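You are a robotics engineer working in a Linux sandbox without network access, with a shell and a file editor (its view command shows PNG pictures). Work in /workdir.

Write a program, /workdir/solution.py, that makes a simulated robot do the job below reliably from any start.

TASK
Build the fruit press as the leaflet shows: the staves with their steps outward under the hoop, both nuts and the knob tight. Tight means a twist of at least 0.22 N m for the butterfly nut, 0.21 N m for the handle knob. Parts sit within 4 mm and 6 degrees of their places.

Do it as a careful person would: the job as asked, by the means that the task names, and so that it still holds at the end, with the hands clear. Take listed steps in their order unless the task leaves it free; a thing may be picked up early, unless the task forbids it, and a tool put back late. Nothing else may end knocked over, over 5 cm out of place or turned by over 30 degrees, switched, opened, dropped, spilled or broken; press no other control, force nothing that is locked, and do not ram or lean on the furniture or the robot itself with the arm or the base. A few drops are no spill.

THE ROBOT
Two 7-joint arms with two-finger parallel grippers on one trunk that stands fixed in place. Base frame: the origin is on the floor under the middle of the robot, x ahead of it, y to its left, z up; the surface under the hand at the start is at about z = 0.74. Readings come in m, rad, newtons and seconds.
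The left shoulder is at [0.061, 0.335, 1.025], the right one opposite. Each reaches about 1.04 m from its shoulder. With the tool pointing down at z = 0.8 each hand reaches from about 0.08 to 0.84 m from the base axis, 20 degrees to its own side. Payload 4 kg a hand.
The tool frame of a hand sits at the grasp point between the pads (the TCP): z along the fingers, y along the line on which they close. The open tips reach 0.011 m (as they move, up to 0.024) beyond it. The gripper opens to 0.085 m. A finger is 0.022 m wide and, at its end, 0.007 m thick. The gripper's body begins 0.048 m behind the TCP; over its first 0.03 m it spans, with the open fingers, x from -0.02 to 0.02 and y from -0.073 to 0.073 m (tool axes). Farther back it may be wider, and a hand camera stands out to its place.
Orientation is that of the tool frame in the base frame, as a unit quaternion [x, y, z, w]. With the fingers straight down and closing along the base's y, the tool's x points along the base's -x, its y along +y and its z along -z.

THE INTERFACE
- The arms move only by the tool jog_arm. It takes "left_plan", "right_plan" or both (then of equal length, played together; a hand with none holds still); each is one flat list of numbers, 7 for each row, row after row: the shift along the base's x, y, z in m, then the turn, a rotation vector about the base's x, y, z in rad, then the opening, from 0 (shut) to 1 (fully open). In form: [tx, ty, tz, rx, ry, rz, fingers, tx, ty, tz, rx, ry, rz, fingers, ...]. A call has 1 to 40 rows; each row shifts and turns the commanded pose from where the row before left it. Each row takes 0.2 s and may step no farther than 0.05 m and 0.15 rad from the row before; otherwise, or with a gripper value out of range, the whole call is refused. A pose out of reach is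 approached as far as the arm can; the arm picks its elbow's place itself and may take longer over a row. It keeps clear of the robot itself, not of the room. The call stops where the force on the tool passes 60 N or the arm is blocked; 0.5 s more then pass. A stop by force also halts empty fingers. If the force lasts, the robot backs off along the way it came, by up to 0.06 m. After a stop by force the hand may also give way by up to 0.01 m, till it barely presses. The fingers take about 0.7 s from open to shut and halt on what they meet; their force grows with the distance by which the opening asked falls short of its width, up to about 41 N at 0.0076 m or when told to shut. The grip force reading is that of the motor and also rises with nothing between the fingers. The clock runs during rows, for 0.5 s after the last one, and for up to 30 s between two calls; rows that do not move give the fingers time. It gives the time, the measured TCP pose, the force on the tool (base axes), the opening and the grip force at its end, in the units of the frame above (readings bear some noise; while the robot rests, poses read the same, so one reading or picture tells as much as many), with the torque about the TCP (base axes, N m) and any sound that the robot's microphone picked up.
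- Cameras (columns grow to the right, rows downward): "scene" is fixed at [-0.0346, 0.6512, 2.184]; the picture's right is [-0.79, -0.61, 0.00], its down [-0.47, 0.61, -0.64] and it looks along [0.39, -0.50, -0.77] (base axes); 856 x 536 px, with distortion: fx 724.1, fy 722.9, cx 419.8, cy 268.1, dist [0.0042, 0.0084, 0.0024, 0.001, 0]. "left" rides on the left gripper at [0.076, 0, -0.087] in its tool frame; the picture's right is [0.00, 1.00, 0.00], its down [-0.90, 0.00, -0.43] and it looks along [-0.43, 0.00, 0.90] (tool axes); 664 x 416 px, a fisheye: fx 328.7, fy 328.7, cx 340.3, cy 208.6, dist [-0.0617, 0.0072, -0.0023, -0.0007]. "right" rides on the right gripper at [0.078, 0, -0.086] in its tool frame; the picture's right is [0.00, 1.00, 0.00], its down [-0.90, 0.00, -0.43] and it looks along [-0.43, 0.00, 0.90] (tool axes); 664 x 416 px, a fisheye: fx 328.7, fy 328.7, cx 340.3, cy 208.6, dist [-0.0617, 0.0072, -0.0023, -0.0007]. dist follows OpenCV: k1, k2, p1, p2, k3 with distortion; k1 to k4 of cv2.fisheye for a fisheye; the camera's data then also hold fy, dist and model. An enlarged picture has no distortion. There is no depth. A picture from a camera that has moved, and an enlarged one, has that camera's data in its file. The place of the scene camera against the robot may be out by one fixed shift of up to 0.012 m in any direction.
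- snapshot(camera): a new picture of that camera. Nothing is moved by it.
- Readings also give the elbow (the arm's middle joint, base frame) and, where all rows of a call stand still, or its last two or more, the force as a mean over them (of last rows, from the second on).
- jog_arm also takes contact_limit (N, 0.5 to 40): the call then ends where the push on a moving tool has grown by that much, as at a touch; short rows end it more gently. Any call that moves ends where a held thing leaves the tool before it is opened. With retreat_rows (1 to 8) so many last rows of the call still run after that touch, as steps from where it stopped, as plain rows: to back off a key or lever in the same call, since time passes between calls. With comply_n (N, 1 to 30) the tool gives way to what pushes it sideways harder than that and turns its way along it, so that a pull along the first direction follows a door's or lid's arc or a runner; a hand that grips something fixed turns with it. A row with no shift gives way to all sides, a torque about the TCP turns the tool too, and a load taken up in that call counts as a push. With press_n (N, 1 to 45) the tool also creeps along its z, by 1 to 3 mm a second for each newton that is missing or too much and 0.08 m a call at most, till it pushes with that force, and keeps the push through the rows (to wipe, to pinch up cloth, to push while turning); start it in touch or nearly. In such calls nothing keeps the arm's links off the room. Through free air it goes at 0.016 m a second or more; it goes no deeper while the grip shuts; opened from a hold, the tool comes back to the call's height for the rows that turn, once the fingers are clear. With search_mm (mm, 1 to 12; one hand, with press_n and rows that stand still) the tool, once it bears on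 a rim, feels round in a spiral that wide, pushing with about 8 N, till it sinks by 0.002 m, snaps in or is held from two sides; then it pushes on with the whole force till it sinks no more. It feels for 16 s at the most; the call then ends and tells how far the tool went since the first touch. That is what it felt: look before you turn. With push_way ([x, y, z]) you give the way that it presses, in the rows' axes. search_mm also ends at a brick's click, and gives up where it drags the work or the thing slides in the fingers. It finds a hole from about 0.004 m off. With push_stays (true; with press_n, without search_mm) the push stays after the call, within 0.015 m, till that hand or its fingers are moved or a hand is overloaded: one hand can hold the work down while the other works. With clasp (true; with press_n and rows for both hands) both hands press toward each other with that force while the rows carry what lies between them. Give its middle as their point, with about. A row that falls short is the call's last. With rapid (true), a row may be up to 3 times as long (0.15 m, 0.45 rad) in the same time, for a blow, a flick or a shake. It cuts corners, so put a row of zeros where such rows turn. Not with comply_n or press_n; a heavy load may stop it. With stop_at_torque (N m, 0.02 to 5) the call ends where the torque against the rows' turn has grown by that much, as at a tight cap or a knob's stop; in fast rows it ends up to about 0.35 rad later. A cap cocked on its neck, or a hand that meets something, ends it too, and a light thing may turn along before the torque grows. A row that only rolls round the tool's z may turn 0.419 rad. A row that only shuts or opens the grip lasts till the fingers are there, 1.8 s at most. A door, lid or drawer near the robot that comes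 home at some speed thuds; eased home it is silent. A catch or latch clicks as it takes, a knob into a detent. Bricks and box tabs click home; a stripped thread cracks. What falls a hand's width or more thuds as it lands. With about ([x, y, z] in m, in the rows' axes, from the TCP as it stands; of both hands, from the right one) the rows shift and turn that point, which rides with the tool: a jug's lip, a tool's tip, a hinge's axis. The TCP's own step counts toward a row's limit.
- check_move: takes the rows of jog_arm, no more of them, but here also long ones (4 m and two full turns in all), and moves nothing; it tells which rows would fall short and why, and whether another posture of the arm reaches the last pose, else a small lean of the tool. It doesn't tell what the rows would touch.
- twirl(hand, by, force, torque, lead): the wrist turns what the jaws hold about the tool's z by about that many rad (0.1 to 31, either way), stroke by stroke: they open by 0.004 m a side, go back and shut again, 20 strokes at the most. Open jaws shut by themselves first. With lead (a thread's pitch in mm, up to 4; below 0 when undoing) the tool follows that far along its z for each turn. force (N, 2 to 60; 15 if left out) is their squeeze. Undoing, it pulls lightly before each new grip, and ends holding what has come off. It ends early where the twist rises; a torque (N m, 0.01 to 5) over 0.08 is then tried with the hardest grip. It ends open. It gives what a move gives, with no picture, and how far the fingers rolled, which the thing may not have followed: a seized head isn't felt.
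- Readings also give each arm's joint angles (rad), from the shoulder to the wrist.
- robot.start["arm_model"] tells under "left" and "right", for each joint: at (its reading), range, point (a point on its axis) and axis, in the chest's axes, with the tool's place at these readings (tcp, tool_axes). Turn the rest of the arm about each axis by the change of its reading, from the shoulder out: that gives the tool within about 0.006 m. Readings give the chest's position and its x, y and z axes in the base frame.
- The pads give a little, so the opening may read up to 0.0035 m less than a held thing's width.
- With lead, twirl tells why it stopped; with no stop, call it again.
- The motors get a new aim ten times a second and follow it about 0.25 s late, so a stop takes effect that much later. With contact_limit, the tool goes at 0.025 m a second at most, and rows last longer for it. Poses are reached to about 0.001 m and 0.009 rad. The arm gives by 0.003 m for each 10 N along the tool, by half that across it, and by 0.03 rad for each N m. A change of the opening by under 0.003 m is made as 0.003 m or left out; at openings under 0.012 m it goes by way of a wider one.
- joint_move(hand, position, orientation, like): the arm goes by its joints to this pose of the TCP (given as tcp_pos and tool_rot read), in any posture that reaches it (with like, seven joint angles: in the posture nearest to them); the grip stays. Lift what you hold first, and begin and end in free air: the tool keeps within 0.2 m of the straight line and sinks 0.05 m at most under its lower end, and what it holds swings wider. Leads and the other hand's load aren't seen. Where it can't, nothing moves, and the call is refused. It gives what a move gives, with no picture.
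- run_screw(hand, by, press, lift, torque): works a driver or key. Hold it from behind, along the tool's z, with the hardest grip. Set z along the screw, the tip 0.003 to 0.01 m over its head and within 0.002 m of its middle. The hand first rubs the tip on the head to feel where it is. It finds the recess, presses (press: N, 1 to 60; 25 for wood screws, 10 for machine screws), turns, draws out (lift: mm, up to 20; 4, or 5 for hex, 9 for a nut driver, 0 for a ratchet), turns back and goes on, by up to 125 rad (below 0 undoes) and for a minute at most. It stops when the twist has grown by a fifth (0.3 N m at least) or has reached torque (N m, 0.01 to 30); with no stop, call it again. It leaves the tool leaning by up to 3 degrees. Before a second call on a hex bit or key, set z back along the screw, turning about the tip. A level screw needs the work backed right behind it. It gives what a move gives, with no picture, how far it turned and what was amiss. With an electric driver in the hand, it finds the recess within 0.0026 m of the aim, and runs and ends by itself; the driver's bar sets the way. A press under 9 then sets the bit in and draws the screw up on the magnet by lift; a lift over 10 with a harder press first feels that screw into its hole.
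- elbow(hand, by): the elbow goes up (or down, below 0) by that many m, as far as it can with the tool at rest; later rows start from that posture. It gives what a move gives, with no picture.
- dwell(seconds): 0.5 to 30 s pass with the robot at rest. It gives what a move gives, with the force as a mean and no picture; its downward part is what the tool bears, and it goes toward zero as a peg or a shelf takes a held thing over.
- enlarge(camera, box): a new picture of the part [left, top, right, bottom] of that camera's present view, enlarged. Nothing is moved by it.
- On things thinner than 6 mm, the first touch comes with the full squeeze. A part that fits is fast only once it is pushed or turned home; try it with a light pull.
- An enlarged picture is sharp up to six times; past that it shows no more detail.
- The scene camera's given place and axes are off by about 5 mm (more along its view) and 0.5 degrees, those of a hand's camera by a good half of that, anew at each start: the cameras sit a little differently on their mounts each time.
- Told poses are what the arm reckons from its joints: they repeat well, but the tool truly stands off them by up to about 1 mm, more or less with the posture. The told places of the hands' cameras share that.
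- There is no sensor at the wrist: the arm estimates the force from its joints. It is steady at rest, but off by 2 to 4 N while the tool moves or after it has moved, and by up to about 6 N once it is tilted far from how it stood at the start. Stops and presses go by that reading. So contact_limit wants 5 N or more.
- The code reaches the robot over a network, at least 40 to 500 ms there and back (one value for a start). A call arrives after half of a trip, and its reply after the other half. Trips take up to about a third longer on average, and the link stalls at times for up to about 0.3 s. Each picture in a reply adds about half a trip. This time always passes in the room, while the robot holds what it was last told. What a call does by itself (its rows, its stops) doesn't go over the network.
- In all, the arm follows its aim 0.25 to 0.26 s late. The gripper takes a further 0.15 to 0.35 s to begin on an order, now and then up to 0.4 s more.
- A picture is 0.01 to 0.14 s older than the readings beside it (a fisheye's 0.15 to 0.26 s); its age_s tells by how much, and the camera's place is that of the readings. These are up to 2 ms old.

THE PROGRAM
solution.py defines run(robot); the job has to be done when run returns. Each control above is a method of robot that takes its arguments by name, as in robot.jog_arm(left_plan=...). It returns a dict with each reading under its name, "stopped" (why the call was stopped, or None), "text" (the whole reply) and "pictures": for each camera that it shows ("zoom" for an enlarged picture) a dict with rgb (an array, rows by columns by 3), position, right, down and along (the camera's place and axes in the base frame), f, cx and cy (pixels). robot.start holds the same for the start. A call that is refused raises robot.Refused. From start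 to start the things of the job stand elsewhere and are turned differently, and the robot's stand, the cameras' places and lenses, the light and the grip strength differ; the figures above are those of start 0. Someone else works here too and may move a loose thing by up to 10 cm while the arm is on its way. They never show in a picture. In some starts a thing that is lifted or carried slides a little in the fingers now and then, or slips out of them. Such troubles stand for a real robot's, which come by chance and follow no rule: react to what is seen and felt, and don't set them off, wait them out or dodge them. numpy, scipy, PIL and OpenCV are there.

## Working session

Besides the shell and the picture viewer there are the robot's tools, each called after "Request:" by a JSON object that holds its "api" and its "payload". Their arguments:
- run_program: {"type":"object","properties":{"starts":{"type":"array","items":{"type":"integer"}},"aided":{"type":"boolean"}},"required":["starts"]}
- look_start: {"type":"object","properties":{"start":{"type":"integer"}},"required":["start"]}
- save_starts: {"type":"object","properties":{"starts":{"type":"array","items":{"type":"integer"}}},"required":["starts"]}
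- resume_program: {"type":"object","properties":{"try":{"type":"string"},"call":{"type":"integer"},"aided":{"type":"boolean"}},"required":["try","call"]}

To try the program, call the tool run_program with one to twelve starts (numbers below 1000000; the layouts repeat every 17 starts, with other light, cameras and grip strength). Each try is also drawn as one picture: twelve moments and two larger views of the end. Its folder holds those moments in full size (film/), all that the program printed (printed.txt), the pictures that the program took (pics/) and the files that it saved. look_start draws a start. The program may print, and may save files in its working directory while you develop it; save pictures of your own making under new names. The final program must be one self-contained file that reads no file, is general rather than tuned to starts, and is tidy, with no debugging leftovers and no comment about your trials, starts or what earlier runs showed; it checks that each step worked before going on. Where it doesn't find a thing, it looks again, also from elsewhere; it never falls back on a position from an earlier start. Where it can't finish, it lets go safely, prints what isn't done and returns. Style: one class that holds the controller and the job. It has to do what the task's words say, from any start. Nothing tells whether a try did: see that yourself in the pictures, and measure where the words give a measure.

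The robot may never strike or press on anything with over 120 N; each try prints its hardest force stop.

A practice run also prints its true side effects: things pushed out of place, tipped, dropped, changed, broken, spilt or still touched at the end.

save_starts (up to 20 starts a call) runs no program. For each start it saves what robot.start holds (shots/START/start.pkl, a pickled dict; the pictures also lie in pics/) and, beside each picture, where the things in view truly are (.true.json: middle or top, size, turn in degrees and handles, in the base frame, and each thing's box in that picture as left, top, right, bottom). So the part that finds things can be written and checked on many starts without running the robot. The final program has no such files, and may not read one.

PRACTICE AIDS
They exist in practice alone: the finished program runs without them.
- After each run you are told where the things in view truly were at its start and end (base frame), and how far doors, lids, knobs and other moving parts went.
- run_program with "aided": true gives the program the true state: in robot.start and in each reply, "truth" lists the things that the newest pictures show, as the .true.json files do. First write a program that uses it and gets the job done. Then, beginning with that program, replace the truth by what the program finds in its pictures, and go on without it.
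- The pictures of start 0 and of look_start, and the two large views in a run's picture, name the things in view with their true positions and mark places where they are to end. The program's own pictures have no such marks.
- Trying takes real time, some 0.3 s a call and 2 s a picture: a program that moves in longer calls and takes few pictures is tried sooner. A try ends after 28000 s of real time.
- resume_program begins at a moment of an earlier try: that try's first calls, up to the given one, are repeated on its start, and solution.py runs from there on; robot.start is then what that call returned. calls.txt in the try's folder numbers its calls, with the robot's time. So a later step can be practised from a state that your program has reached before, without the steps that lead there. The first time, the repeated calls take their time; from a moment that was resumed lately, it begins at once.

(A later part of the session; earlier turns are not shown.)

```bash
cd /workdir; cat src/d_builder.py | sed -n 1,420p
```

```text
# ---------------------------------------------------------------- the controller and the job

class PressBuilder:
    """Keeps track of every thing on the table, and assembles the press with both arms.

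    A thing has a place relative to its parent: a hand, another thing, or the base frame (None).
    A setback raises RuntimeError; the step is then tried again after a new survey.
    """

    PARK = {hand: pose(0.42, 0.48 * SIDE[hand], 1.08, rz=90 * DEG * SIDE[hand]) @ DOWN for hand in HANDS}
    PARKED_JOINTS = np.array([-0.3, 0.19, 0.1, 1.53, -0.02, 1.42, -1.15])
    LOOKOUTS = ({"left": ((0.48, 0.05, 1.08), (0.6, 0.27, 1.05), (0.45, 0.47, 1.08)),
                 "right": ((0.48, -0.1, 1.08), (0.6, -0.33, 1.05), (0.45, -0.5, 1.08))},
                {"left": ((0.61, 0.1, 1.03), (0.42, 0.25, 1.06), (0.6, 0.42, 1.05)),
                 "right": ((0.61, -0.14, 1.03), (0.42, -0.3, 1.06), (0.6, -0.48, 1.05))})
    ATTEMPTS = 12
    GAP = 18 * MM
    LIFT = 18 * MM

    def __init__(self, robot):
        self.robot = robot
        self.reading, self.tool = {}, {}
        self.note(robot.start)
        self.opening = {hand: 1.0 for hand in HANDS}
        self.mount = {hand: NOMINAL_MOUNT for hand in HANDS}
        self.lens = {hand: robot.start["pictures"][hand] for hand in HANDS}
        self.table_edge = self.tabletop = None
        self.berth = np.zeros(2)
        self.random = np.random.default_rng(0)
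        self.surveys = 0
        self.unsettled = False
        self.things = {}
        for name in ("leaflet", "basin", "beam", "rack 1", "rack 2", "hoop", "handle", "nut 1", "nut 2", "knob"):
            self.add(name)
        for k in range(10):
            self.add(f"stave {k + 1}", f"rack {k // 5 + 1}", RACK_SLOTS[k % 5])

    # ------------------------------------------------------------ what is where

    def add(self, name, parent=None, place=None):
        kind = name.split()[0]
        self.things[name] = Record(name=name, kind=kind, shape=SHAPES[kind], parent=parent, place=place,
                                   grasp=None, seat=None, fast=False, haunts=[], views=[], misses=[])

    def where(self, thing):
        """The thing's pose in the base frame, or None while it is lost."""
        if thing.parent is None or thing.place is None:
            return thing.place
        parent = self.tool[thing.parent] if thing.parent in HANDS else self.where(self.things[thing.parent])
        return None if parent is None else parent @ thing.place

    def children(self, name):
        return [thing for thing in self.things.values() if thing.parent == name]

    def held(self, hand):
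        return next(iter(self.children(hand)), None)

    def group(self, thing):
        return [thing] + self.children(thing.name)

    def bodies(self, things):
        return [(thing.shape, self.where(thing)) for thing in things if self.where(thing) is not None]

    def others(self, things):
        names = [thing.name for thing in things if thing is not None]
        return [thing for thing in self.things.values() if thing.name not in names]

    def missing(self):
        return [thing.name for thing in self.things.values() if self.where(thing) is None]

    def bulk(self, things):
        """Points that outline the things, in the base frame."""
        return np.vstack([np.zeros((0, 3))] + [apply(place, shape.bulk) for shape, place in self.bodies(things)])

    def lose(self, thing, why):
        """Forgets where a thing is, and reports the setback."""
        thing.haunts, thing.views, thing.misses = thing.haunts[:2] + [self.where(thing)], [], []
        thing.parent = thing.place = thing.seat = None
        raise RuntimeError(f"the {thing.name} {why}")

    def attach(self, thing, parent):
        place = self.where(thing)
        if parent is not None:
            place = inv(self.tool[parent] if parent in HANDS else self.where(self.things[parent])) @ place
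        thing.parent, thing.place = parent, place

    # ------------------------------------------------------------ moving

    def note(self, reply):
        self.reading.update(reply)
        for hand in HANDS:
            if hand + "_tcp_pos" in reply:
                turn = Rotation.from_quat(reply[hand + "_tool_rot"]).as_rotvec()
                self.tool[hand] = pose(*reply[hand + "_tcp_pos"], *turn)
        return reply

    def call(self, control, **arguments):
        try:
            return self.note(getattr(self.robot, control)(**arguments))
        except self.robot.Refused as refusal:
            raise RuntimeError(f"{control} was refused: {refusal}") from refusal

    def angles(self, hand):
        return np.array(self.reading[hand + "_joint angles"])

    def width(self, hand):
        return self.reading[hand + "_width"]

    def jog(self, hand, rows, **options):
        """Plays rows of shift and turn; returns why they were stopped, if they were."""
        for first in range(0, len(rows), 40):
            plan = [float(value) for row in rows[first:first + 40] for value in (*row, self.opening[hand])]
            stopped = self.call("jog_arm", **{hand + "_plan": plan}, **options)["stopped"]
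            if stopped:
                return stopped
        return None

    def move(self, hand, *goals, pace=0.045, **options):
        """Goes through the goals; returns why it was stopped, if it was."""
        here, rows = self.tool[hand], []
        roll = -SIDE[hand] * self.angles(hand)[6]
        for goal in goals:
            for there in glide(hand, here, goal, roll, pace):
                rows.append(np.r_[there[:3, 3] - here[:3, 3], numbers(there @ inv(here))[3:]])
                here, roll = there, roll + wrap(roll_of(hand, there) - roll)
        return self.jog(hand, rows + [np.zeros(6)], **options)

    def go(self, hand, *goals, **options):
        """A move through free air, which has to arrive, and with what the hand holds."""
        for way in (goals, goals[-1:]):
            stopped = self.move(hand, *way, **options)
            self.check_hold(hand)
            if stopped:
                raise RuntimeError(f"the {hand} hand was stopped: {stopped}")
            miss = numbers(inv(goals[-1]) @ self.tool[hand])
            if norm(miss[:3]) < 0.008 and norm(miss[3:]) < 0.05:
                return
            if norm(miss[:3]) > 0.02 or norm(miss[3:]) > 0.1:
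                break
        raise RuntimeError(f"the {hand} hand fell short")

    def set_width(self, hand, width):
        self.opening[hand] = min(1.0, width / FULL_WIDTH)
        self.jog(hand, [np.zeros(6)])

    def check_hold(self, hand):
        thing = self.held(hand)
        if thing is not None and self.width(hand) < max(0.5 * thing.grasp.width, thing.grasp.width - 0.012):
            self.lose(thing, "left the fingers")

    def cruise_height(self, hand, tool):
        """The height of the TCP at which the hand, so turned, and its load pass over everything."""
        lowest = apply(tool, gripper_model(0.0).bulk)[:, 2].min()
        load = self.held(hand)
        if load is not None:
            lowest = min(lowest, apply(tool @ load.place, load.shape.bulk)[:, 2].min())
        standing = self.bulk(self.others([*map(self.held, HANDS), self.things["leaflet"]]))
        top = standing[:, 2].max(initial=TABLE + (0.225 if self.things["basin"].place is None else 0))
        return tool[2, 3] - lowest + top + 0.015

    def travel(self, hand, goal, width=None):
        """Goes up, over everything and down to the goal, with the other hand out of the way."""
        for other in HANDS:
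            flipped = self.angles(other)[[1, 5]].min() < 0
            if flipped or (other != hand and SIDE[other] * self.tool[other][1, 3] < 0.4):
                self.park(other)
        here = self.tool[hand]
        height = max(self.cruise_height(hand, here), self.cruise_height(hand, goal))
        if width is not None:
            self.go(hand, *ascent(hand, here, height))
            self.opening[hand] = min(1.0, width / FULL_WIDTH)
            here = self.tool[hand]
        self.go(hand, *ascent(hand, here, height), *ascent(hand, goal, height)[::-1], goal)

    def park(self, hand):
        """Takes the hand aside; an arm that has got into an odd posture is led back by its joints."""
        way_up = ascent(hand, self.tool[hand], self.cruise_height(hand, self.tool[hand]))
        stopped = self.move(hand, *way_up, self.PARK[hand])
        self.check_hold(hand)
        if stopped:
            raise RuntimeError(f"the {hand} hand was stopped: {stopped}")
        oddness = np.abs(self.angles(hand) - self.PARKED_JOINTS).max()
        if oddness > 1:
            for angles in np.linspace(self.angles(hand), self.PARKED_JOINTS, int(oddness / 0.15) + 2)[1:]:
                tool = pose(*self.reading["chest position"]) @ tool_at(self.robot.start["arm_model"][hand], angles)
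                with contextlib.suppress(RuntimeError):
                    self.call("joint_move", hand=hand, position=tool[:3, 3].tolist(), like=angles.tolist(),
                              orientation=Rotation.from_matrix(tool[:3, :3]).as_quat().tolist())
        self.go(hand, self.PARK[hand])

    # ------------------------------------------------------------ seeing

    def picture(self, hand, points=None):
        """A view from the hand's camera: the whole of it, or enlarged on these points."""
        if points is None:
            picture = self.call("snapshot", camera=hand)["pictures"][hand]
        else:
            lens = self.lens[hand]
            wide = Record(camera=self.tool[hand] @ self.mount[hand], f=lens["f"], centre=(lens["cx"], lens["cy"]),
                          fisheye=lens["dist"][:4])
            size = np.array(lens["rgb"].shape[1::-1])
            pixels = np.clip(project(wide, points), 0, size)
            side = int(np.clip(np.ptp(pixels, axis=0).max() + 30, 110, size[1]))
            corner = np.clip((pixels.min(0) + pixels.max(0) - side) / 2, 0, size - side).astype(int)
            picture = self.call("enlarge", camera=hand, box=np.r_[corner, corner + side].tolist())["pictures"]["zoom"]
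        view = make_view(picture, self.mount[hand], self.width(hand))
        self.tool[hand] = view.tool
        return view

    def calibrate(self, hand):
        """Learns how the camera sits on its mount from the open pads."""
        pads = pads_model()
        views = []
        for chosen, limits in ((pads.points, (0.007,) * 3 + (0.008,) * 3),
                               (pads.points[pads.points[:, 1] > 0], (0.002,) * 3 + (0.01,) * 3),
                               (pads.points[pads.points[:, 1] < 0], (0.002,) * 3 + (0.01,) * 3)):
            views.append(self.picture(hand, apply(self.tool[hand], chosen)))
            for view in views:
                view.camera = self.mount[hand]
            motion, agreement = fit_edges(views, [(pads, np.eye(4))], lambda view: [], self.mount[hand], limits)
            self.mount[hand] = inv(motion) @ self.mount[hand]
        if agreement < 0.6:
            raise RuntimeError(f"the {hand} camera could not be calibrated")

    def match(self, views, things, frame, limits, leap=np.eye(4)):
        """Fits things, as one rigid group and after a first leap, to the views; the rest may hide parts of them."""
        rest = self.bodies(self.others(things))
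        motion, agreement = fit_edges(views, [(shape, leap @ place) for shape, place in self.bodies(things)],
                                      lambda view: rest + [(gripper_model(view.width, False), view.tool)],
                                      frame, limits)
        return motion @ leap, agreement

    def refit(self, views, thing, leeway):
        """Corrects the place of a loose thing, with what stands in it; returns how well the views agree."""
        leeway = min(leeway, thing.shape.radius / 2)
        turn = leeway / thing.shape.radius
        if upright := stands(thing.place):
            frame = thing.place = settled(thing.place)
            limits = (leeway, 0.05 if thing.kind == "leaflet" else leeway, 0.002, 0.004, 0.004, turn)
        else:
            frame, limits = thing.place @ pose(*thing.shape.middle), (leeway,) * 3 + (turn,) * 3
        motion, agreement = self.match(views, self.group(thing), frame, limits)
        thing.place = motion @ thing.place
        if not upright:
            thing.place = raised(thing.place, max(0.0, TABLE - self.bulk([thing])[:, 2].min()))
        return agreement

    def match_warily(self, view, thing, frame, narrow, wide, leaps=()):
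        """Fits a thing within narrow limits; a fit within the wide ones is believed only if it is clearly better.

        Where the narrow fit fails outright, the wide one is also begun from each of the leaps.
        """
        near = self.match([view], [thing], frame, narrow)
        leaps = [np.eye(4), *leaps] if near[1] < 0.38 else [np.eye(4)]
        far = max((self.match([view], [thing], frame, wide, leap) for leap in leaps), key=lambda fit: fit[1])
        return far if far[1] > near[1] + 0.12 else near

    def refit_held(self, view, thing):
        """Corrects the place of a thing between the pads, where it may have slid or swung."""
        pads, turn = view.tool @ pose(z=0.014), 1 / max(thing.shape.radius, 0.02)
        middle = apply(self.where(thing), thing.shape.middle)
        leaps = [pose(z=-0.009)] + [pads @ pose(ry=swing) @ inv(pads) for swing in np.linspace(-0.55, 0.55, 12)]
        sags = [leap for leap in leaps if apply(leap, middle)[2] < middle[2] - 0.5 * MM]
        motion, agreement = self.match_warily(view, thing, pads, (0.001, 0.0006, 0.001, 0.012, 0.001 * turn, 0.015),
                                              (0.004, 0.0006, 0.007, 0.012, 0.007 * turn, 0.015), sags)
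        thing.place = inv(view.tool) @ motion @ self.where(thing)
        return agreement

    def standing_matches(self, views, thing):
        """The likeliest (score, pose) of a lost thing, by its colour and outline, if it stands on the table."""
        colour, yaws = LOOKS[thing.kind]
        members = [(thing.shape, np.eye(4))]
        allowed = self.tabletop
        if thing.kind == "rack":
            members += [(child.shape, child.place) for child in self.children(thing.name)]
        if thing.kind == "leaflet":
            members = [(model([box(0, 14, -211, 211, 0, 6, "paper")]), np.eye(4))]
            allowed = allowed & (MAP_X > self.table_edge + 0.2)[:, None]
        maps = colour_maps(views, colour, self.bodies(self.things.values()))
        matches = best_matches(maps, stencil(members), np.array(yaws) * DEG, allowed, 4)
        return [(score, place) for score, place in matches if score > 0.2]

    def search_standing(self, views, thing):
        """Seeks a lost thing all over the table, first by its colour and outline and then by its edges."""
        best, best_place = 0.85, None
        for likeness, thing.place in self.standing_matches(views, thing):
            agreement = self.refit(views, thing, 0.013)
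            if 0.3 < agreement < 0.7:
                agreement = self.refit(views, thing, 0.013)
            if agreement > 0.35 and likeness + agreement > best:
                best, best_place = likeness + agreement, thing.place
        thing.place = best_place

    def look_round(self, spot, radius):
        """Wide and enlarged views of a spot from three sides."""
        hand = min(HANDS, key=lambda hand: norm(spot - SHOULDER[hand]) + (self.held(hand) is not None))
        wide, close = [], []
        for turn in (-90 * DEG, 0, 90 * DEG):
            tool = pose(*spot, rz=heading(spot - SHOULDER[hand]) + turn) @ pose(0.05) @ DOWN
            self.travel(hand, drawn_in(hand, raised(tool, self.cruise_height(hand, tool) - tool[2, 3])))
            wide.append(add_maps(self.picture(hand)))
            close.append(self.picture(hand, spot + radius * grid((-1, 1), (-1, 1), (0,))))
        return wide, close

    def fallen_matches(self, views, thing, region):
        """The likeliest (score, pose) of a lost part in any attitude, within a region of the map."""
        colour, known = LOOKS[thing.kind][0], self.bodies(self.things.values())
        blobs = np.argwhere((colour_maps(views, colour, known) > 0.6) & region)
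        if len(blobs) < 10:
            return []
        seeds = np.column_stack((MAP_X[blobs[:, 1]], MAP_Y[blobs[:, 2]], TABLE + np.array(LEVELS)[blobs[:, 0]]))
        evidence = [colour_evidence(view, colour, known, self.tabletop) for view in views]
        return fit_outline(views, evidence, thing.shape, seeds, self.random)

    def search_anyhow(self, views, thing):
        """Seeks a part that may have been moved or have fallen, and looks closely at each likely spot."""
        shape = thing.shape
        likely = [place for _, place in self.standing_matches(views, thing)] + thing.haunts
        fallen = [place for _, place in self.fallen_matches(views, thing, self.tabletop)]
        leads = []
        for thing.place in likely + fallen:
            leads.append((self.refit(views, thing, 0.008), apply(thing.place, shape.middle)))
        for _ in range(3):
            thing.place = None
            if not leads:
                return
            spot = max(leads, key=lambda lead: lead[0])[1]
            leads = [lead for lead in leads if norm(lead[1] - spot) > 0.04]
            wide, close = self.look_round(spot, shape.radius + 0.02)
            region = self.tabletop & (np.hypot(MAP_X[:, None] - spot[0], MAP_Y - spot[1]) < shape.radius + 0.02)
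            places = [place for place in likely if norm(apply(place, shape.middle) - spot) < 0.04]
            for _, place in self.fallen_matches(wide, thing, region):
                places += likenesses(shape, place)
            fits = []
            for thing.place in places:
                if thing.place[2, 2] > 0 or thing.kind not in REVERSIBLE:
                    self.refit(close, thing, 0.008)
                    fits.append((self.refit(close, thing, 0.003), thing.place))
            agreement, thing.place = max(fits, key=lambda fit: fit[0], default=(0, None))
            self.debug("ANYHOW", thing.name, np.round(spot, 3), np.round(sorted(fit[0] for fit in fits)[::-1][:5], 2), thing.place is not None and np.round(numbers(thing.place), 3))
            if agreement > 0.55:
                thing.views = [] if stands(thing.place) else close[::2]
                return
        thing.place = None

    def find_tabletop(self, views):
        """Marks the cells of the map that lie on the table: beyond its edges the floor and the wall look warm."""
        warmth = colour_maps(views, "warm", [])[0]
        ahead = warmth[:140, np.abs(MAP_Y) < 0.5].mean(1)
        self.table_edge = MAP_X[3 + np.argmax(ahead[:-6] - ahead[6:])]
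        beyond = MAP_Y[warmth[(MAP_X > self.table_edge) & (MAP_X < 0.85)].mean(0) > 0.3]
        left, right = beyond[beyond > 0.49].min(initial=1), beyond[beyond < -0.57].max(initial=-1)
        self.tabletop = (MAP_X > self.table_edge + 0.004)[:, None] & (MAP_Y > right + 0.006) & (MAP_Y < left - 0.006)

    def survey(self):
        """Looks over the whole table, confirms what is known and seeks what is not; past a load, only the basin."""
        views = []
        for hand in sorted(HANDS, key=lambda hand: SIDE[hand] * self.tool[hand][1, 3]):
            if self.held(hand) is None:
                self.park(hand)
                self.opening[hand] = 1.0
            for spot in self.LOOKOUTS[self.surveys % 2][hand]:
                self.travel(hand, pose(*spot, rz=90 * DEG * SIDE[hand]) @ DOWN)
                views.append(add_maps(self.picture(hand)))
        self.surveys += 1
        if self.tabletop is None:
            self.find_tabletop(views)
        loose = self.children(None)
        if any(map(self.held, HANDS)):
            loose = [self.things["basin"]]
        for thing in loose:
            known = thing.place
            if known is not None and thing.kind != "leaflet" and self.refit(views, thing, 0.004) < 0.5:
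                thing.haunts, thing.place = [known], None
            elif thing.views:
                thing.place = known
        for thing in loose:
            if thing.place is None and (self.surveys == 1 or thing.kind not in ENTRY):
                self.search_standing(views, thing)
        for thing in loose:
            if thing.place is None and thing.kind in ENTRY:
                self.search_anyhow(views, thing)

    def observe(self, hand, thing, points=None):
        """Measures a thing, with what stands in it, and what the hand holds, in one enlarged picture."""
        load = self.held(hand)
        view = self.picture(hand, self.bulk([thing]) if points is None else points)
        root = thing if thing.parent is None else self.things[thing.parent]
        if self.refit([view] + root.views, root, 0.006) < 0.33:
            self.lose(root, "is not where it was")
        if load is not None and self.refit_held(view, load) < 0.3:
            self.check_hold(hand)
            raise RuntimeError(f"the {load.name} sits askew in the fingers")
        return view

    def check_in_rack(self, view, stave):
        """Makes sure that a stave stands in its slot of the rack, and which way its step faces."""
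        agreements = []
        for _ in BOTH_ENDS:
            agreements.append(self.match([view], [stave], self.where(stave), (0.001,) * 3 + (0.01,) * 3)[1])
            stave.place = stave.place @ HALF_TURN
        if max(agreements) < 0.45:
            self.lose(stave, "is not in its rack")
        if agreements[1] > agreements[0] + 0.15:
            stave.place = stave.place @ HALF_TURN
            raise RuntimeError(f"the {stave.name} faces the other way")

    def check_in_seat(self, hand, thing):
        """Lifts the open hand and measures that the thing sits where it should."""
        self.go(hand, drawn_in(hand, raised(self.tool[hand], 0.04)), pace=0.02)
        view = self.observe(hand, thing)
        turns = np.full(3, 0.002 / max(thing.shape.radius, 0.05))
        motion, agreement = self.match_warily(view, thing, self.where(thing), (0.001, 0.001, 0.001, *turns),
                                              (0.002, 0.002, 0.01, *3 * turns))
        if agreement < 0.4:
            self.lose(thing, "is not in its seat")
        found = motion @ self.where(thing)
        off = numbers(inv(self.where(thing)) @ found)
        if norm((*off[:2], max(off[2], 0))) > 3.2 * MM or norm(off[3:5]) > 5 * DEG:
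            thing.parent, thing.place, thing.seat = None, found, None
```

```bash
cd /workdir; cat src/d_builder.py | sed -n 420,930p
```

```text
            thing.parent, thing.place, thing.seat = None, found, None
            raise RuntimeError(f"the {thing.name} is not home")

    def follow_on_stud(self, hand, thing):
        """Measures how far a nut or the knob has turned on its stud, and how high it stands."""
        basin = self.things["basin"]
        view = self.picture(hand, apply(self.where(thing), 2 * thing.shape.bulk))
        frame = [part for part in self.group(basin) if part is not thing]
        basin.place = self.match([view], frame, basin.place, (0.003, 0.003, 0.001, 0.002, 0.002, 0.02))[0] @ basin.place
        expected, best = thing.place, 0.0
        for yaw in (0, 30, -30, 60, -60, 90) if thing.kind == "nut" else (0, 15):
            thing.place = expected @ pose(rz=yaw * DEG)
            motion, agreement = self.match([view], [thing], self.where(thing), (0.0005, 0.0005, 0.004, 0.01, 0.01, 0.4))
            if agreement > best:
                best, found = agreement, inv(basin.place) @ motion @ self.where(thing)
            if best > 0.75:
                break
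        if best < 0.35:
            self.lose(thing, "is not on its stud")
        thing.place = pose(*thing.seat[:2, 3], found[2, 3], rz=heading(found[:3, 0]))

    # ------------------------------------------------------------ planning

    @staticmethod
    def approachable(hand, tool, width, obstacles):
        """Whether the gripper, so far open, clears the table and the obstacle points on its way down to a pose."""
        gripper = gripper_model(round(width, 3))
        if apply(tool, gripper.bulk)[:, 2].min() < TABLE + 1 * MM:
            return False
        for step in [raised(tool, height) for height in (0, 0.01, 0.02, 0.035)] + ascent(hand, tool, 0.95):
            local = apply(inv(step), obstacles)
            local = local[((local > gripper.low - 0.01) & (local < gripper.high + 0.01)).all(1)]
            if distances(gripper, local).min(initial=1) < 2.5 * MM:
                return False
        return True

    def picks(self, thing, place=None, final=False):
        """Every (cost, hand, grasp) that can lift a thing at a place; or where it is, but for those that failed."""
        place, misses = (self.where(thing), thing.misses) if place is None else (place, [])
        obstacles = np.vstack((self.bulk(self.others([thing])), apply(place, thing.shape.points)))
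        found = []
        for hand, grip in itertools.product(HANDS, GRASPS[thing.kind]):
            grip = off_the_table(place, grip)
            tool = place @ grip.place
            cost = grip.cost + strain(hand, tool) + strain(hand, raised(tool, self.LIFT))
            in_sight = (tool @ NOMINAL_MOUNT)[2, 2] < -0.48
            if (np.isfinite(cost) and in_sight and (grip.final or not final)
                    and sum(alike(grip, miss) for miss in misses) < 2):
                for grip.opening, risk in ((grip.width + self.GAP, 0), (grip.width + 8 * MM, 1.5)):
                    if self.approachable(hand, tool, grip.opening, obstacles):
                        found.append((cost + risk, hand, grip))
                        break
        return found

    def route(self, thing, picks, goals, height):
        """The easiest pick that brings a thing down from a height onto one of the goals, or None."""
        obstacles = self.bulk(self.others([thing]))
        options = [Record(hand=hand, grip=grip, index=k,
                          cost=cost + 2 * strain(hand, raised(goal @ grip.place, height)))
                   for cost, hand, grip in picks for k, goal in enumerate(goals)]
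        for option in sorted(options, key=lambda option: option.cost):
            tool = goals[option.index] @ option.grip.place
            if (np.isfinite(option.cost + strain(option.hand, tool))
                    and self.approachable(option.hand, tool, option.grip.width + 0.012, obstacles)):
                return option
        return None

    def route_to_seat(self, thing, seats, place=None):
        goals = [self.things["basin"].place @ seat for seat in seats]
        return self.route(thing, self.picks(thing, place, True), goals, ENTRY[thing.kind] + 0.008)

    def free_places(self, thing, attitudes, keep_clear):
        """For one spot of the table after another, the handiest first, the poses in which a thing has room there."""
        crowd = KDTree(np.vstack((self.bulk(self.others([thing])), keep_clear))[:, :2])
        spots = grid(np.arange(self.table_edge + 0.06, 0.69, 0.03), np.arange(-0.44, 0.43, 0.03))
        stretch = np.min([norm(spots - SHOULDER[hand][:2], axis=1) for hand in HANDS], axis=0)
        effort = norm(spots - self.where(thing)[:2, 3], axis=1) + 3 * np.maximum(np.abs(stretch - 0.52) - 0.06, 0)
        rests = [pose(*-apply(turn, thing.shape.middle)[:2], TABLE - apply(turn, thing.shape.points)[:, 2].min()) @ turn
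                 for turn in attitudes]
        for spot in spots[np.argsort(effort)]:
            if crowd.query(spot)[0] > (0.08 if thing.kind == "stave" else 0.035):
                places = [pose(*spot, rz=yaw) @ rest for yaw in ANY_WAY[::2] for rest in rests]
                outlines = [apply(place, thing.shape.bulk)[:, :2] for place in places]
                yield [place for place, outline in zip(places, outlines)
                       if crowd.query(outline)[0].min() > 0.035 and outline[:, 0].min() > self.table_edge + 0.02]

    def route_aside(self, thing, picks, seats=None, keep_clear=np.zeros((0, 3))):
        """A pick and a free place that bring a thing on: upright if that can be, or else lying ready to be stood up."""
        def within_tilt(picks, attitudes):
            return [pick for pick in picks if any((attitude @ pick[2].place)[2, 2] < -0.55 for attitude in attitudes)]

        def leads_on(place):
            if not stands(place):
                return within_tilt(self.picks(thing, place), UPRIGHT)
            return self.route_to_seat(thing, seats, place) if seats else self.picks(thing, place, True)

        for attitudes in (UPRIGHT, LEANING, LYING) if thing.kind in THREADED else (UPRIGHT, LYING):
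            fitting = within_tilt(picks, attitudes)
            for places in itertools.islice(self.free_places(thing, attitudes, keep_clear), 60 if fitting else 0):
                while option := self.route(thing, fitting, places, self.LIFT):
                    option.place = places.pop(option.index)
                    if leads_on(settled(option.place)):
                        return option
        return None

    def route_into_open(self, thing):
        """A hand, its pose with shut fingers on a hemmed-in part, and the shift that frees the part best; or None."""
        place, outline, obstacles = self.where(thing), self.bulk([thing]), self.bulk(self.others([thing]))
        crowd = KDTree(obstacles)
        room = min(crowd.query(outline)[0].min() - 1.5 * MM, 0.004)
        middle = apply(place, thing.shape.middle)
        top = outline[norm((outline - middle)[:, :2], axis=1) < 0.012, 2].max(initial=middle[2])
        tools = [pose(*middle[:2], top + tip_reach(0.0), rz=yaw) @ DOWN for yaw in ANY_WAY[::2]]
        options = []
        for length, way in itertools.product((0.025, 0.05, 0.09, 0.14), heading(place[:3, 2]) + ANY_WAY[::2]):
            shift = pose(length * np.cos(way), length * np.sin(way))
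            track = np.vstack([outline + share * shift[:3, 3] for share in np.linspace(0, 1, 12)])
            if crowd.query(track)[0].min() > room and track[:, 0].min() > self.table_edge + 0.01:
                ease = sum(np.exp(-cost) for cost, _, _ in self.picks(thing, shift @ place)) / (length + 0.05)
                options += [Record(cost=strain(hand, tool) + strain(hand, shift @ tool) - np.log(ease), hand=hand,
                                   tool=tool, shift=shift) for hand in HANDS for tool in tools if ease > 0]
        for option in sorted(options, key=lambda option: option.cost):
            if np.isfinite(option.cost) and all(self.approachable(option.hand, tool, 0.0, obstacles)
                                                for tool in (option.tool, option.shift @ option.tool)):
                return option
        return None

    def basin_goal(self):
        """Where to draw the basin so that both arms can work on it, or None if it stands well enough."""
        basin = self.things["basin"]

        def overreach(shift):
            centre, *posts = apply(basin.place, [(x * MM, 0, 0) for x in (0, POST, -POST)])[:, :2] + shift
            reaches = [norm(centre - SHOULDER["left"][:2]) - 0.615, norm(centre - SHOULDER["right"][:2]) - 0.63,
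                       *(norm(post - SHOULDER["right"][:2]) - 0.66 for post in posts)]
            return np.maximum(reaches, 0) @ (2, 1, 0.5, 0.5)

        if overreach(0) < 0.02:
            return None
        outline = apply(basin.place, basin.shape.bulk[::5])
        tall = outline[:, 2] > TABLE + 0.06
        racks = [self.things["rack 1"], self.things["rack 2"]]
        fixed = KDTree(self.bulk(racks + [self.things["leaflet"]])[:, :2])
        staves = KDTree(self.bulk([thing for rack in racks for thing in self.group(rack)])[:, :2])
        shifts = grid(np.arange(-0.3, 0.101, 0.01), np.arange(-0.2, 0.301, 0.01))
        costs = norm(shifts, axis=1) + 5 * np.array([overreach(shift) for shift in shifts])
        best, best_cost = None, 5 * overreach(0) - 0.03
        for k in np.argsort(costs):
            if costs[k] >= best_cost:
                break
            goal, moved = pose(*shifts[k]) @ basin.place, outline[:, :2] + shifts[k]
            if (goal[0, 3] > self.table_edge + 0.114 and fixed.query(moved)[0].min() > 0.02
                    and staves.query(moved[tall])[0].min() > 0.08
                    and fixed.query(self.sweep(goal)[:, :2])[0].min() > 0.008):
                cost = costs[k] + 0.04 * len(self.in_the_way(goal))
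                if cost < best_cost:
                    best, best_cost = goal, cost
        return best

    def sweep(self, goal):
        """Points that the basin passes over on its way to a goal."""
        basin = self.things["basin"]
        outline = apply(basin.place, basin.shape.bulk[basin.shape.bulk[:, 2] < 0.026][::2])
        return np.vstack([outline + share * (goal - basin.place)[:3, 3] for share in np.linspace(0.1, 1, 10)])

    def in_the_way(self, goal):
        """The loose parts that the basin would brush on its way to a goal, or would hem in there."""
        passed = KDTree(self.sweep(goal)[:, :2])
        final = KDTree(apply(goal, SHAPES["basin"].bulk)[:, :2])
        outlines = [(thing, self.bulk([thing])[:, :2]) for thing in self.children(None)
                    if thing.kind in ENTRY and thing.place is not None]
        return [thing for thing, outline in outlines
                if passed.query(outline)[0].min() < 0.012 or final.query(outline)[0].min() < 0.025]

    # ------------------------------------------------------------ handling

    def take(self, hand, thing, grip):
        """Comes down on a thing, measuring it on the way, and shuts the fingers on it."""
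        target = self.where(thing) @ grip.place
        thing.misses.append(grip)
        self.travel(hand, ascent(hand, target, self.cruise_height(hand, target))[-1], grip.opening)
        view = self.observe(hand, thing)
        if thing.parent is not None:
            self.check_in_rack(view, thing)
        for height in [0.035] if target[2, 3] > 0.83 else [0.1, 0.035]:
            self.go(hand, drawn_in(hand, raised(self.where(thing) @ grip.place, height)), pace=0.03)
            self.observe(hand, thing)
        target = self.where(thing) @ grip.place
        self.go(hand, drawn_in(hand, raised(target, 0.025)), target, contact_limit=12)
        self.set_width(hand, 0)
        if abs(self.width(hand) - grip.width + 1.5 * MM) > 3.5 * MM:
            self.set_width(hand, grip.opening)
            raise RuntimeError(f"the fingers missed the {thing.name}")
        x, _, z, _, turn, _ = numbers(inv(self.tool[hand]) @ target)
        thing.haunts, thing.views, thing.misses = [self.where(thing)], [], []
        thing.parent, thing.place, thing.grasp = hand, pose(x, 0, z, ry=turn) @ inv(grip.place), grip

    def pick_up(self, hand, thing, grip):
        self.take(hand, thing, grip)
        self.go(hand, raised(self.tool[hand], self.LIFT), pace=0.02)

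    def release(self, hand, parent):
        thing = self.held(hand)
        self.attach(thing, parent)
        self.set_width(hand, thing.grasp.width + 0.012)

    def lower(self, hand, distance, force):
        """Goes straight down, by this distance at most, till the tool meets that force."""
        self.move(hand, raised(self.tool[hand], -distance), pace=0.004, contact_limit=force)
        self.check_hold(hand)

    def set_down(self, hand, thing, place):
        """Stands the held thing on the table and looks that it has stayed there."""
        self.travel(hand, raised(place, 0.03) @ inv(thing.place))
        self.refit_held(self.picture(hand, self.bulk([thing])), thing)
        self.go(hand, raised(place, 0.012) @ inv(thing.place), contact_limit=12)
        self.lower(hand, 0.024, 6)
        self.release(hand, None)
        thing.place = settled(pose(*(thing.place - place)[:2, 3]) @ place)
        self.go(hand, drawn_in(hand, raised(self.tool[hand], 0.04)), pace=0.02)
        self.observe(hand, thing)

    def slide_clear(self, thing):
        """Presses the shut fingers on a part that can't be grasped where it lies, and slides it into the open."""
        thing.misses = []
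        option = self.route_into_open(thing) if self.bulk([thing])[:, 2].max() < TABLE + 0.05 else None
        if option is None:
            raise RuntimeError(f"no way was found to move the {thing.name}")
        hand = option.hand
        self.travel(hand, raised(option.tool, 0.012), 0.0)
        self.lower(hand, 0.018, 5)
        self.move(hand, option.shift @ self.tool[hand], pace=0.004, press_n=8)
        self.go(hand, drawn_in(hand, raised(self.tool[hand], 0.04)), pace=0.02)
        thing.haunts, thing.parent, thing.place = [self.where(thing)], None, option.shift @ self.where(thing)
        self.lose(thing, "had to be slid clear")

    def set_aside(self, thing, **needs):
        option = self.route_aside(thing, self.picks(thing), **needs)
        if option is None:
            self.slide_clear(thing)
        else:
            self.pick_up(option.hand, thing, option.grip)
            self.set_down(option.hand, thing, option.place)

    def draw_basin(self, goal):
        """Clears the way and slides the basin along the table, held by the side that leads."""
        basin = self.things["basin"]
        for thing in self.in_the_way(goal):
            self.set_aside(thing, keep_clear=self.sweep(goal))
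        way = unit((goal - basin.place)[:3, 3])
        picks = [(cost - 6 * unit(basin.place[:3, :3] @ (grip.place[:3, 3] * (1, 1, 0))) @ way, hand, grip)
                 for cost, hand, grip in self.picks(basin)]
        option = self.route(basin, picks, [goal], self.LIFT)
        if option is None:
            raise RuntimeError("no way was found to move the basin")
        hand = option.hand
        self.take(hand, basin, option.grip)
        target = pose(*(goal - self.where(basin))[:2, 3]) @ self.tool[hand]
        try:
            if not self.move(hand, target, pace=0.012):
                self.jog(hand, [np.r_[(self.tool[hand] - target)[:3, 3], 0, 0, 0]])
        finally:
            if basin.parent == hand:
                self.release(hand, None)
        self.go(hand, *ascent(hand, self.tool[hand], self.cruise_height(hand, self.tool[hand])))
        self.refit([self.picture(hand)], basin, 0.03)
        self.observe(hand, basin)

    def align(self, hand, thing, seat):
        """Brings the held thing to just above its entry, by pictures that show it together with its seat."""
        basin = self.things["basin"]

        def above(height):
            return raised(basin.place @ seat, ENTRY[thing.kind] + height) @ inv(thing.place)

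        def error():
            return numbers(inv(above(0.003) @ thing.place) @ self.where(thing))

        def look():
            near = self.bulk(self.group(basin))
            near = near[norm(near - (basin.place @ seat)[:3, 3], axis=1) < thing.shape.radius + 0.02]
            self.observe(hand, basin, np.vstack((self.bulk([thing]), near)))

        if norm(error()[:3]) > 0.02:
            self.travel(hand, ascent(hand, above(0.03), self.cruise_height(hand, above(0)))[-1])
            look()
            self.go(hand, *ascent(hand, above(0.012), self.tool[hand][2, 3])[::-1], above(0.012), pace=0.03)
        for _ in range(3):
            look()
            off = error()
            self.debug("align", np.round(off * 1000, 1))
            self.go(hand, above(0.003))
            if norm(off[:2]) < 1.5 * MM and norm(off[3:]) * thing.shape.radius < 1.5 * MM:
                break
        for _ in range(2):
            off = (above(0.003) @ thing.place - self.where(thing))[:2, 3]
            if norm(off) > 0.5 * MM:
                self.go(hand, pose(*0.8 * off) @ self.tool[hand])

    def gap(self, thing, seat):
        """How far a thing stands above its seat."""
        return self.where(thing)[2, 3] - (self.things["basin"].place @ seat)[2, 3]

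    def lower_beam(self, hand, beam, seat, nudge):
        """Rests the beam on its studs, swings it about the one in sight till the hidden hole catches, and lowers it."""
        resting = raised(self.tool[hand], ENTRY["beam"] - 0.0055 - self.gap(beam, seat))
        holes = apply(self.where(beam), [(POST * MM, 0, 0), (-POST * MM, 0, 0)])
        pivot = max(holes, key=lambda hole: hole @ resting[:3, 0])
        self.move(hand, *(pose(*pivot, rz=nudge + swing) @ pose(*-pivot) @ resting
                          for swing in (0, 0.018, -0.018, 0.008, -0.006, 0)), pace=0.001)
        self.check_hold(hand)
        self.debug("rest", round(self.gap(beam, seat) * 1000, 1))
        if self.gap(beam, seat) < ENTRY["beam"] - 0.0025:
            self.lower(hand, self.gap(beam, seat) + 0.006, 11)
        if 0.002 < self.gap(beam, seat) < 0.02:
            self.lower(hand, self.gap(beam, seat) + 0.006, 16)

    def back_out(self, hand, thing, seat):
        """Lifts a thing that did not go in clear of its seat; if it has wedged, it is first turned level."""
        clear = raised(self.tool[hand], ENTRY[thing.kind] + 0.012 - self.gap(thing, seat))
        if self.move(hand, clear, contact_limit=16):
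            self.refit_held(self.picture(hand, self.bulk([thing])), thing)
            level = raised(self.things["basin"].place @ seat, self.gap(thing, seat))
            self.go(hand, level @ inv(thing.place), pace=0.002)
            self.go(hand, raised(self.tool[hand], ENTRY[thing.kind] + 0.012 - self.gap(thing, seat)), pace=0.004)
        self.check_hold(hand)

    def insert(self, hand, thing, seat):
        """Sets the held thing into its seat, or onto the start of its thread; feels for the way in if need be."""
        engaged, force = (THREAD_LENGTH + 0.0025, 8) if thing.kind in THREADED else (0.006, 14)
        thing.haunts.append(raised(self.things["basin"].place @ seat, THREAD_LENGTH * (thing.kind in THREADED)))
        for nudge in (0, 0.013, -0.013):
            self.align(hand, thing, seat)
            if thing.kind == "beam":
                self.lower_beam(hand, thing, seat, nudge)
            else:
                self.lower(hand, self.gap(thing, seat) + 0.006, force)
                if self.gap(thing, seat) > engaged:
                    self.debug("gap", thing.name, round(self.gap(thing, seat) * 1000, 1))
                    self.jog(hand, [np.zeros(6)] * 3, press_n=force, search_mm=5, push_way=[0, 0, -1])
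                    self.check_hold(hand)
            self.debug("gap", thing.name, round(self.gap(thing, seat) * 1000, 1))
            if self.gap(thing, seat) < engaged:
                self.release(hand, "basin")
                thing.seat = seat
                thing.place = raised(seat, THREAD_LENGTH if thing.kind in THREADED else 0)
                return
            self.back_out(hand, thing, seat)
        raise RuntimeError(f"the {thing.name} did not go in")

    def regrip(self, hand, thing, grips):
        """Winds the open hand back round a nut or the knob on its stud, and shuts it there."""
        grip = min(grips, key=lambda grip: abs(roll_of(hand, self.where(thing) @ grip.place) - 1.0))
        target = self.where(thing) @ grip.place
        target = pose(*target[:3, 3], rz=heading(target[:3, 0])) @ DOWN
        self.go(hand, raised(target, max(0.0, self.tool[hand][2, 3] - target[2, 3])), target)
        self.set_width(hand, 0)
        return grip

    def tighten(self, hand, thing):
        """Turns a nut or the knob down its stud, till it has come tight and a fresh grip hardly turns it further."""
        basin = self.things["basin"]
        wide = 2 * thing.shape.high[0] + self.GAP
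        stops, slips, firm = 0, 0, False
        for _ in range(20):
            self.set_width(hand, wide)
            self.follow_on_stud(hand, thing)
            gap = self.gap(thing, thing.seat)
            self.debug("stud gap", round(gap * 1000, 1), stops, slips, "yaw", round(heading(thing.place[:3, 0]), 3))
            if firm and gap < 2 * MM:
                return
            by_hub = thing.kind == "nut" and gap < 3 * PITCH
            grips = HUB_GRASPS if by_hub else [grip for grip in GRASPS[thing.kind] if grip.final]
            grip = self.regrip(hand, thing, grips)
            try:
                reply = self.call("twirl", hand=hand, by=3.1 if by_hub or gap < PITCH else 4 * np.pi, force=15,
                                  torque=TWIST if slips < 4 else TWIST_WHEN_SLIPPING, lead=PITCH / MM)
            finally:
                self.opening[hand] = wide / FULL_WIDTH
            stopped = "torque" in (reply["stopped"] or "")
            firm = stopped and stops > 0 and reply["fingers rolled"] < 1.2
            stops += stopped
            slips += not stopped and gap < PITCH
            turned = inv(basin.place) @ self.tool[hand] @ inv(grip.place)
            thing.place = pose(*thing.seat[:2, 3], max(turned[2, 3], thing.seat[2, 3]), rz=heading(turned[:3, 0]))
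        raise RuntimeError(f"the {thing.name} did not come tight")

    # ------------------------------------------------------------ the job

    def open_seats(self, seats):
        taken = [thing.seat[:3, 3] for thing in self.children("basin") if thing.fast]
        return [seat for seat in seats if all(norm(seat[:3, 3] - place) > 0.005 for place in taken)]

    def prepare(self):
        for hand in sorted(HANDS, key=lambda hand: SIDE[hand] * self.tool[hand][1, 3]):
            self.park(hand)
        for hand in HANDS:
            self.calibrate(hand)
        self.survey()
        if self.missing() and self.surveys < 3:
            raise RuntimeError(f"not found: {', '.join(self.missing())}")
        return True

    def place_basin(self):
        """One move that brings the basin nearer; tells whether none was needed."""
        basin = self.things["basin"]
        if basin.place is None:
            raise RuntimeError("the basin was not found")
        goal = self.basin_goal() if norm(basin.place[:2, 3] - self.berth) > 0.02 else None
        if goal is not None and self.picks(basin):
            self.draw_basin(goal)
            return False
        self.berth = basin.place[:2, 3]
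        return True

    def advance(self, kind, seats):
        """One move toward having another part of this kind in one of the seats; tells whether it now is."""
        if not self.place_basin():
            return False
        parts = [thing for thing in self.things.values()
                 if thing.kind == kind and not thing.fast and self.where(thing) is not None]
        if not parts:
            raise RuntimeError(f"no {kind} was found")
        thing = next((thing for thing in parts if thing.seat is not None), None)
        if thing is None:
            routes = [(option, part) for part in parts if (option := self.route_to_seat(part, seats))]
            if not routes:
                self.set_aside(max(parts, key=lambda part: len(self.picks(part))), seats=seats)
                return False
            # The most awkward part goes first, while the most seats are still open to it.
            option, thing = max(routes, key=lambda route: route[0].cost - 10 * len(route[1].misses))
            hand = option.hand
            self.debug("FIT", thing.name, hand, round(option.cost, 2))
            self.pick_up(hand, thing, option.grip)
            self.insert(hand, thing, seats[option.index])
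        else:
            hand = self.return_to(thing)
        if kind in THREADED:
            self.tighten(hand, thing)
        self.check_in_seat(hand, thing)
        thing.fast = True
        return True

    def return_to(self, thing):
        """Brings the hand that suits it back round a part that is in its seat; returns that hand."""
        option = self.route(thing, self.picks(thing, self.where(thing), True), [self.where(thing)], 0)
        if option is None:
            raise RuntimeError(f"the {thing.name} is out of reach")
        target = self.where(thing) @ option.grip.place
        self.travel(option.hand, raised(target, 0.03), option.grip.opening)
        self.go(option.hand, target, contact_limit=12)
        return option.hand

    def recover(self):
        """Sets down what a hand still holds, and looks over the table anew."""
        for hand in HANDS:
            self.jog(hand, [np.zeros(6)])
            self.check_hold(hand)
            if thing := self.held(hand):
                self.survey()
                option = self.route_aside(thing, [(0, hand, Record(place=inv(thing.place), width=thing.grasp.width))])
                if option is None:
                    raise RuntimeError(f"there is no room for the {thing.name}")
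                self.set_down(hand, thing, option.place)
        self.survey()
        if self.missing():
            self.survey()
        self.unsettled = False

    def persist(self, action, *arguments):
        """Repeats an action till it reports success, and recovers from its setbacks; tells whether it did."""
        for _ in range(self.ATTEMPTS):
            try:
                if self.unsettled:
                    self.recover()
                if action(*arguments):
                    return True
            except (RuntimeError, ValueError) as setback:
                self.debug("SETBACK", setback)
                print(f"Setback: {setback}.")
                self.unsettled = self.surveys > 0
        return False

    def withdraw(self):
        """Lets go of anything still held, as low as it will go, and takes both hands away."""
        for hand in sorted(HANDS, key=lambda hand: SIDE[hand] * self.tool[hand][1, 3]):
            if self.held(hand) is not None:
                self.lower(hand, self.tool[hand][2, 3] - TABLE, 6)
                self.release(hand, None)
            self.park(hand)
        return True

    def run(self):
        steps = list(STEPS)
        if self.persist(self.prepare) and self.persist(self.place_basin):
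            while steps:
                _, kind, seats = steps[0]
                if not self.open_seats(seats):
                    steps.pop(0)
                elif not self.persist(self.advance, kind, self.open_seats(seats)):
                    break
        self.unsettled = False
        self.persist(self.withdraw)
        print(f"Not done: {', '.join(title for title, _, _ in steps)}." if steps else "The press is built.")


def run(robot):
    PressBuilder(robot).run()
```

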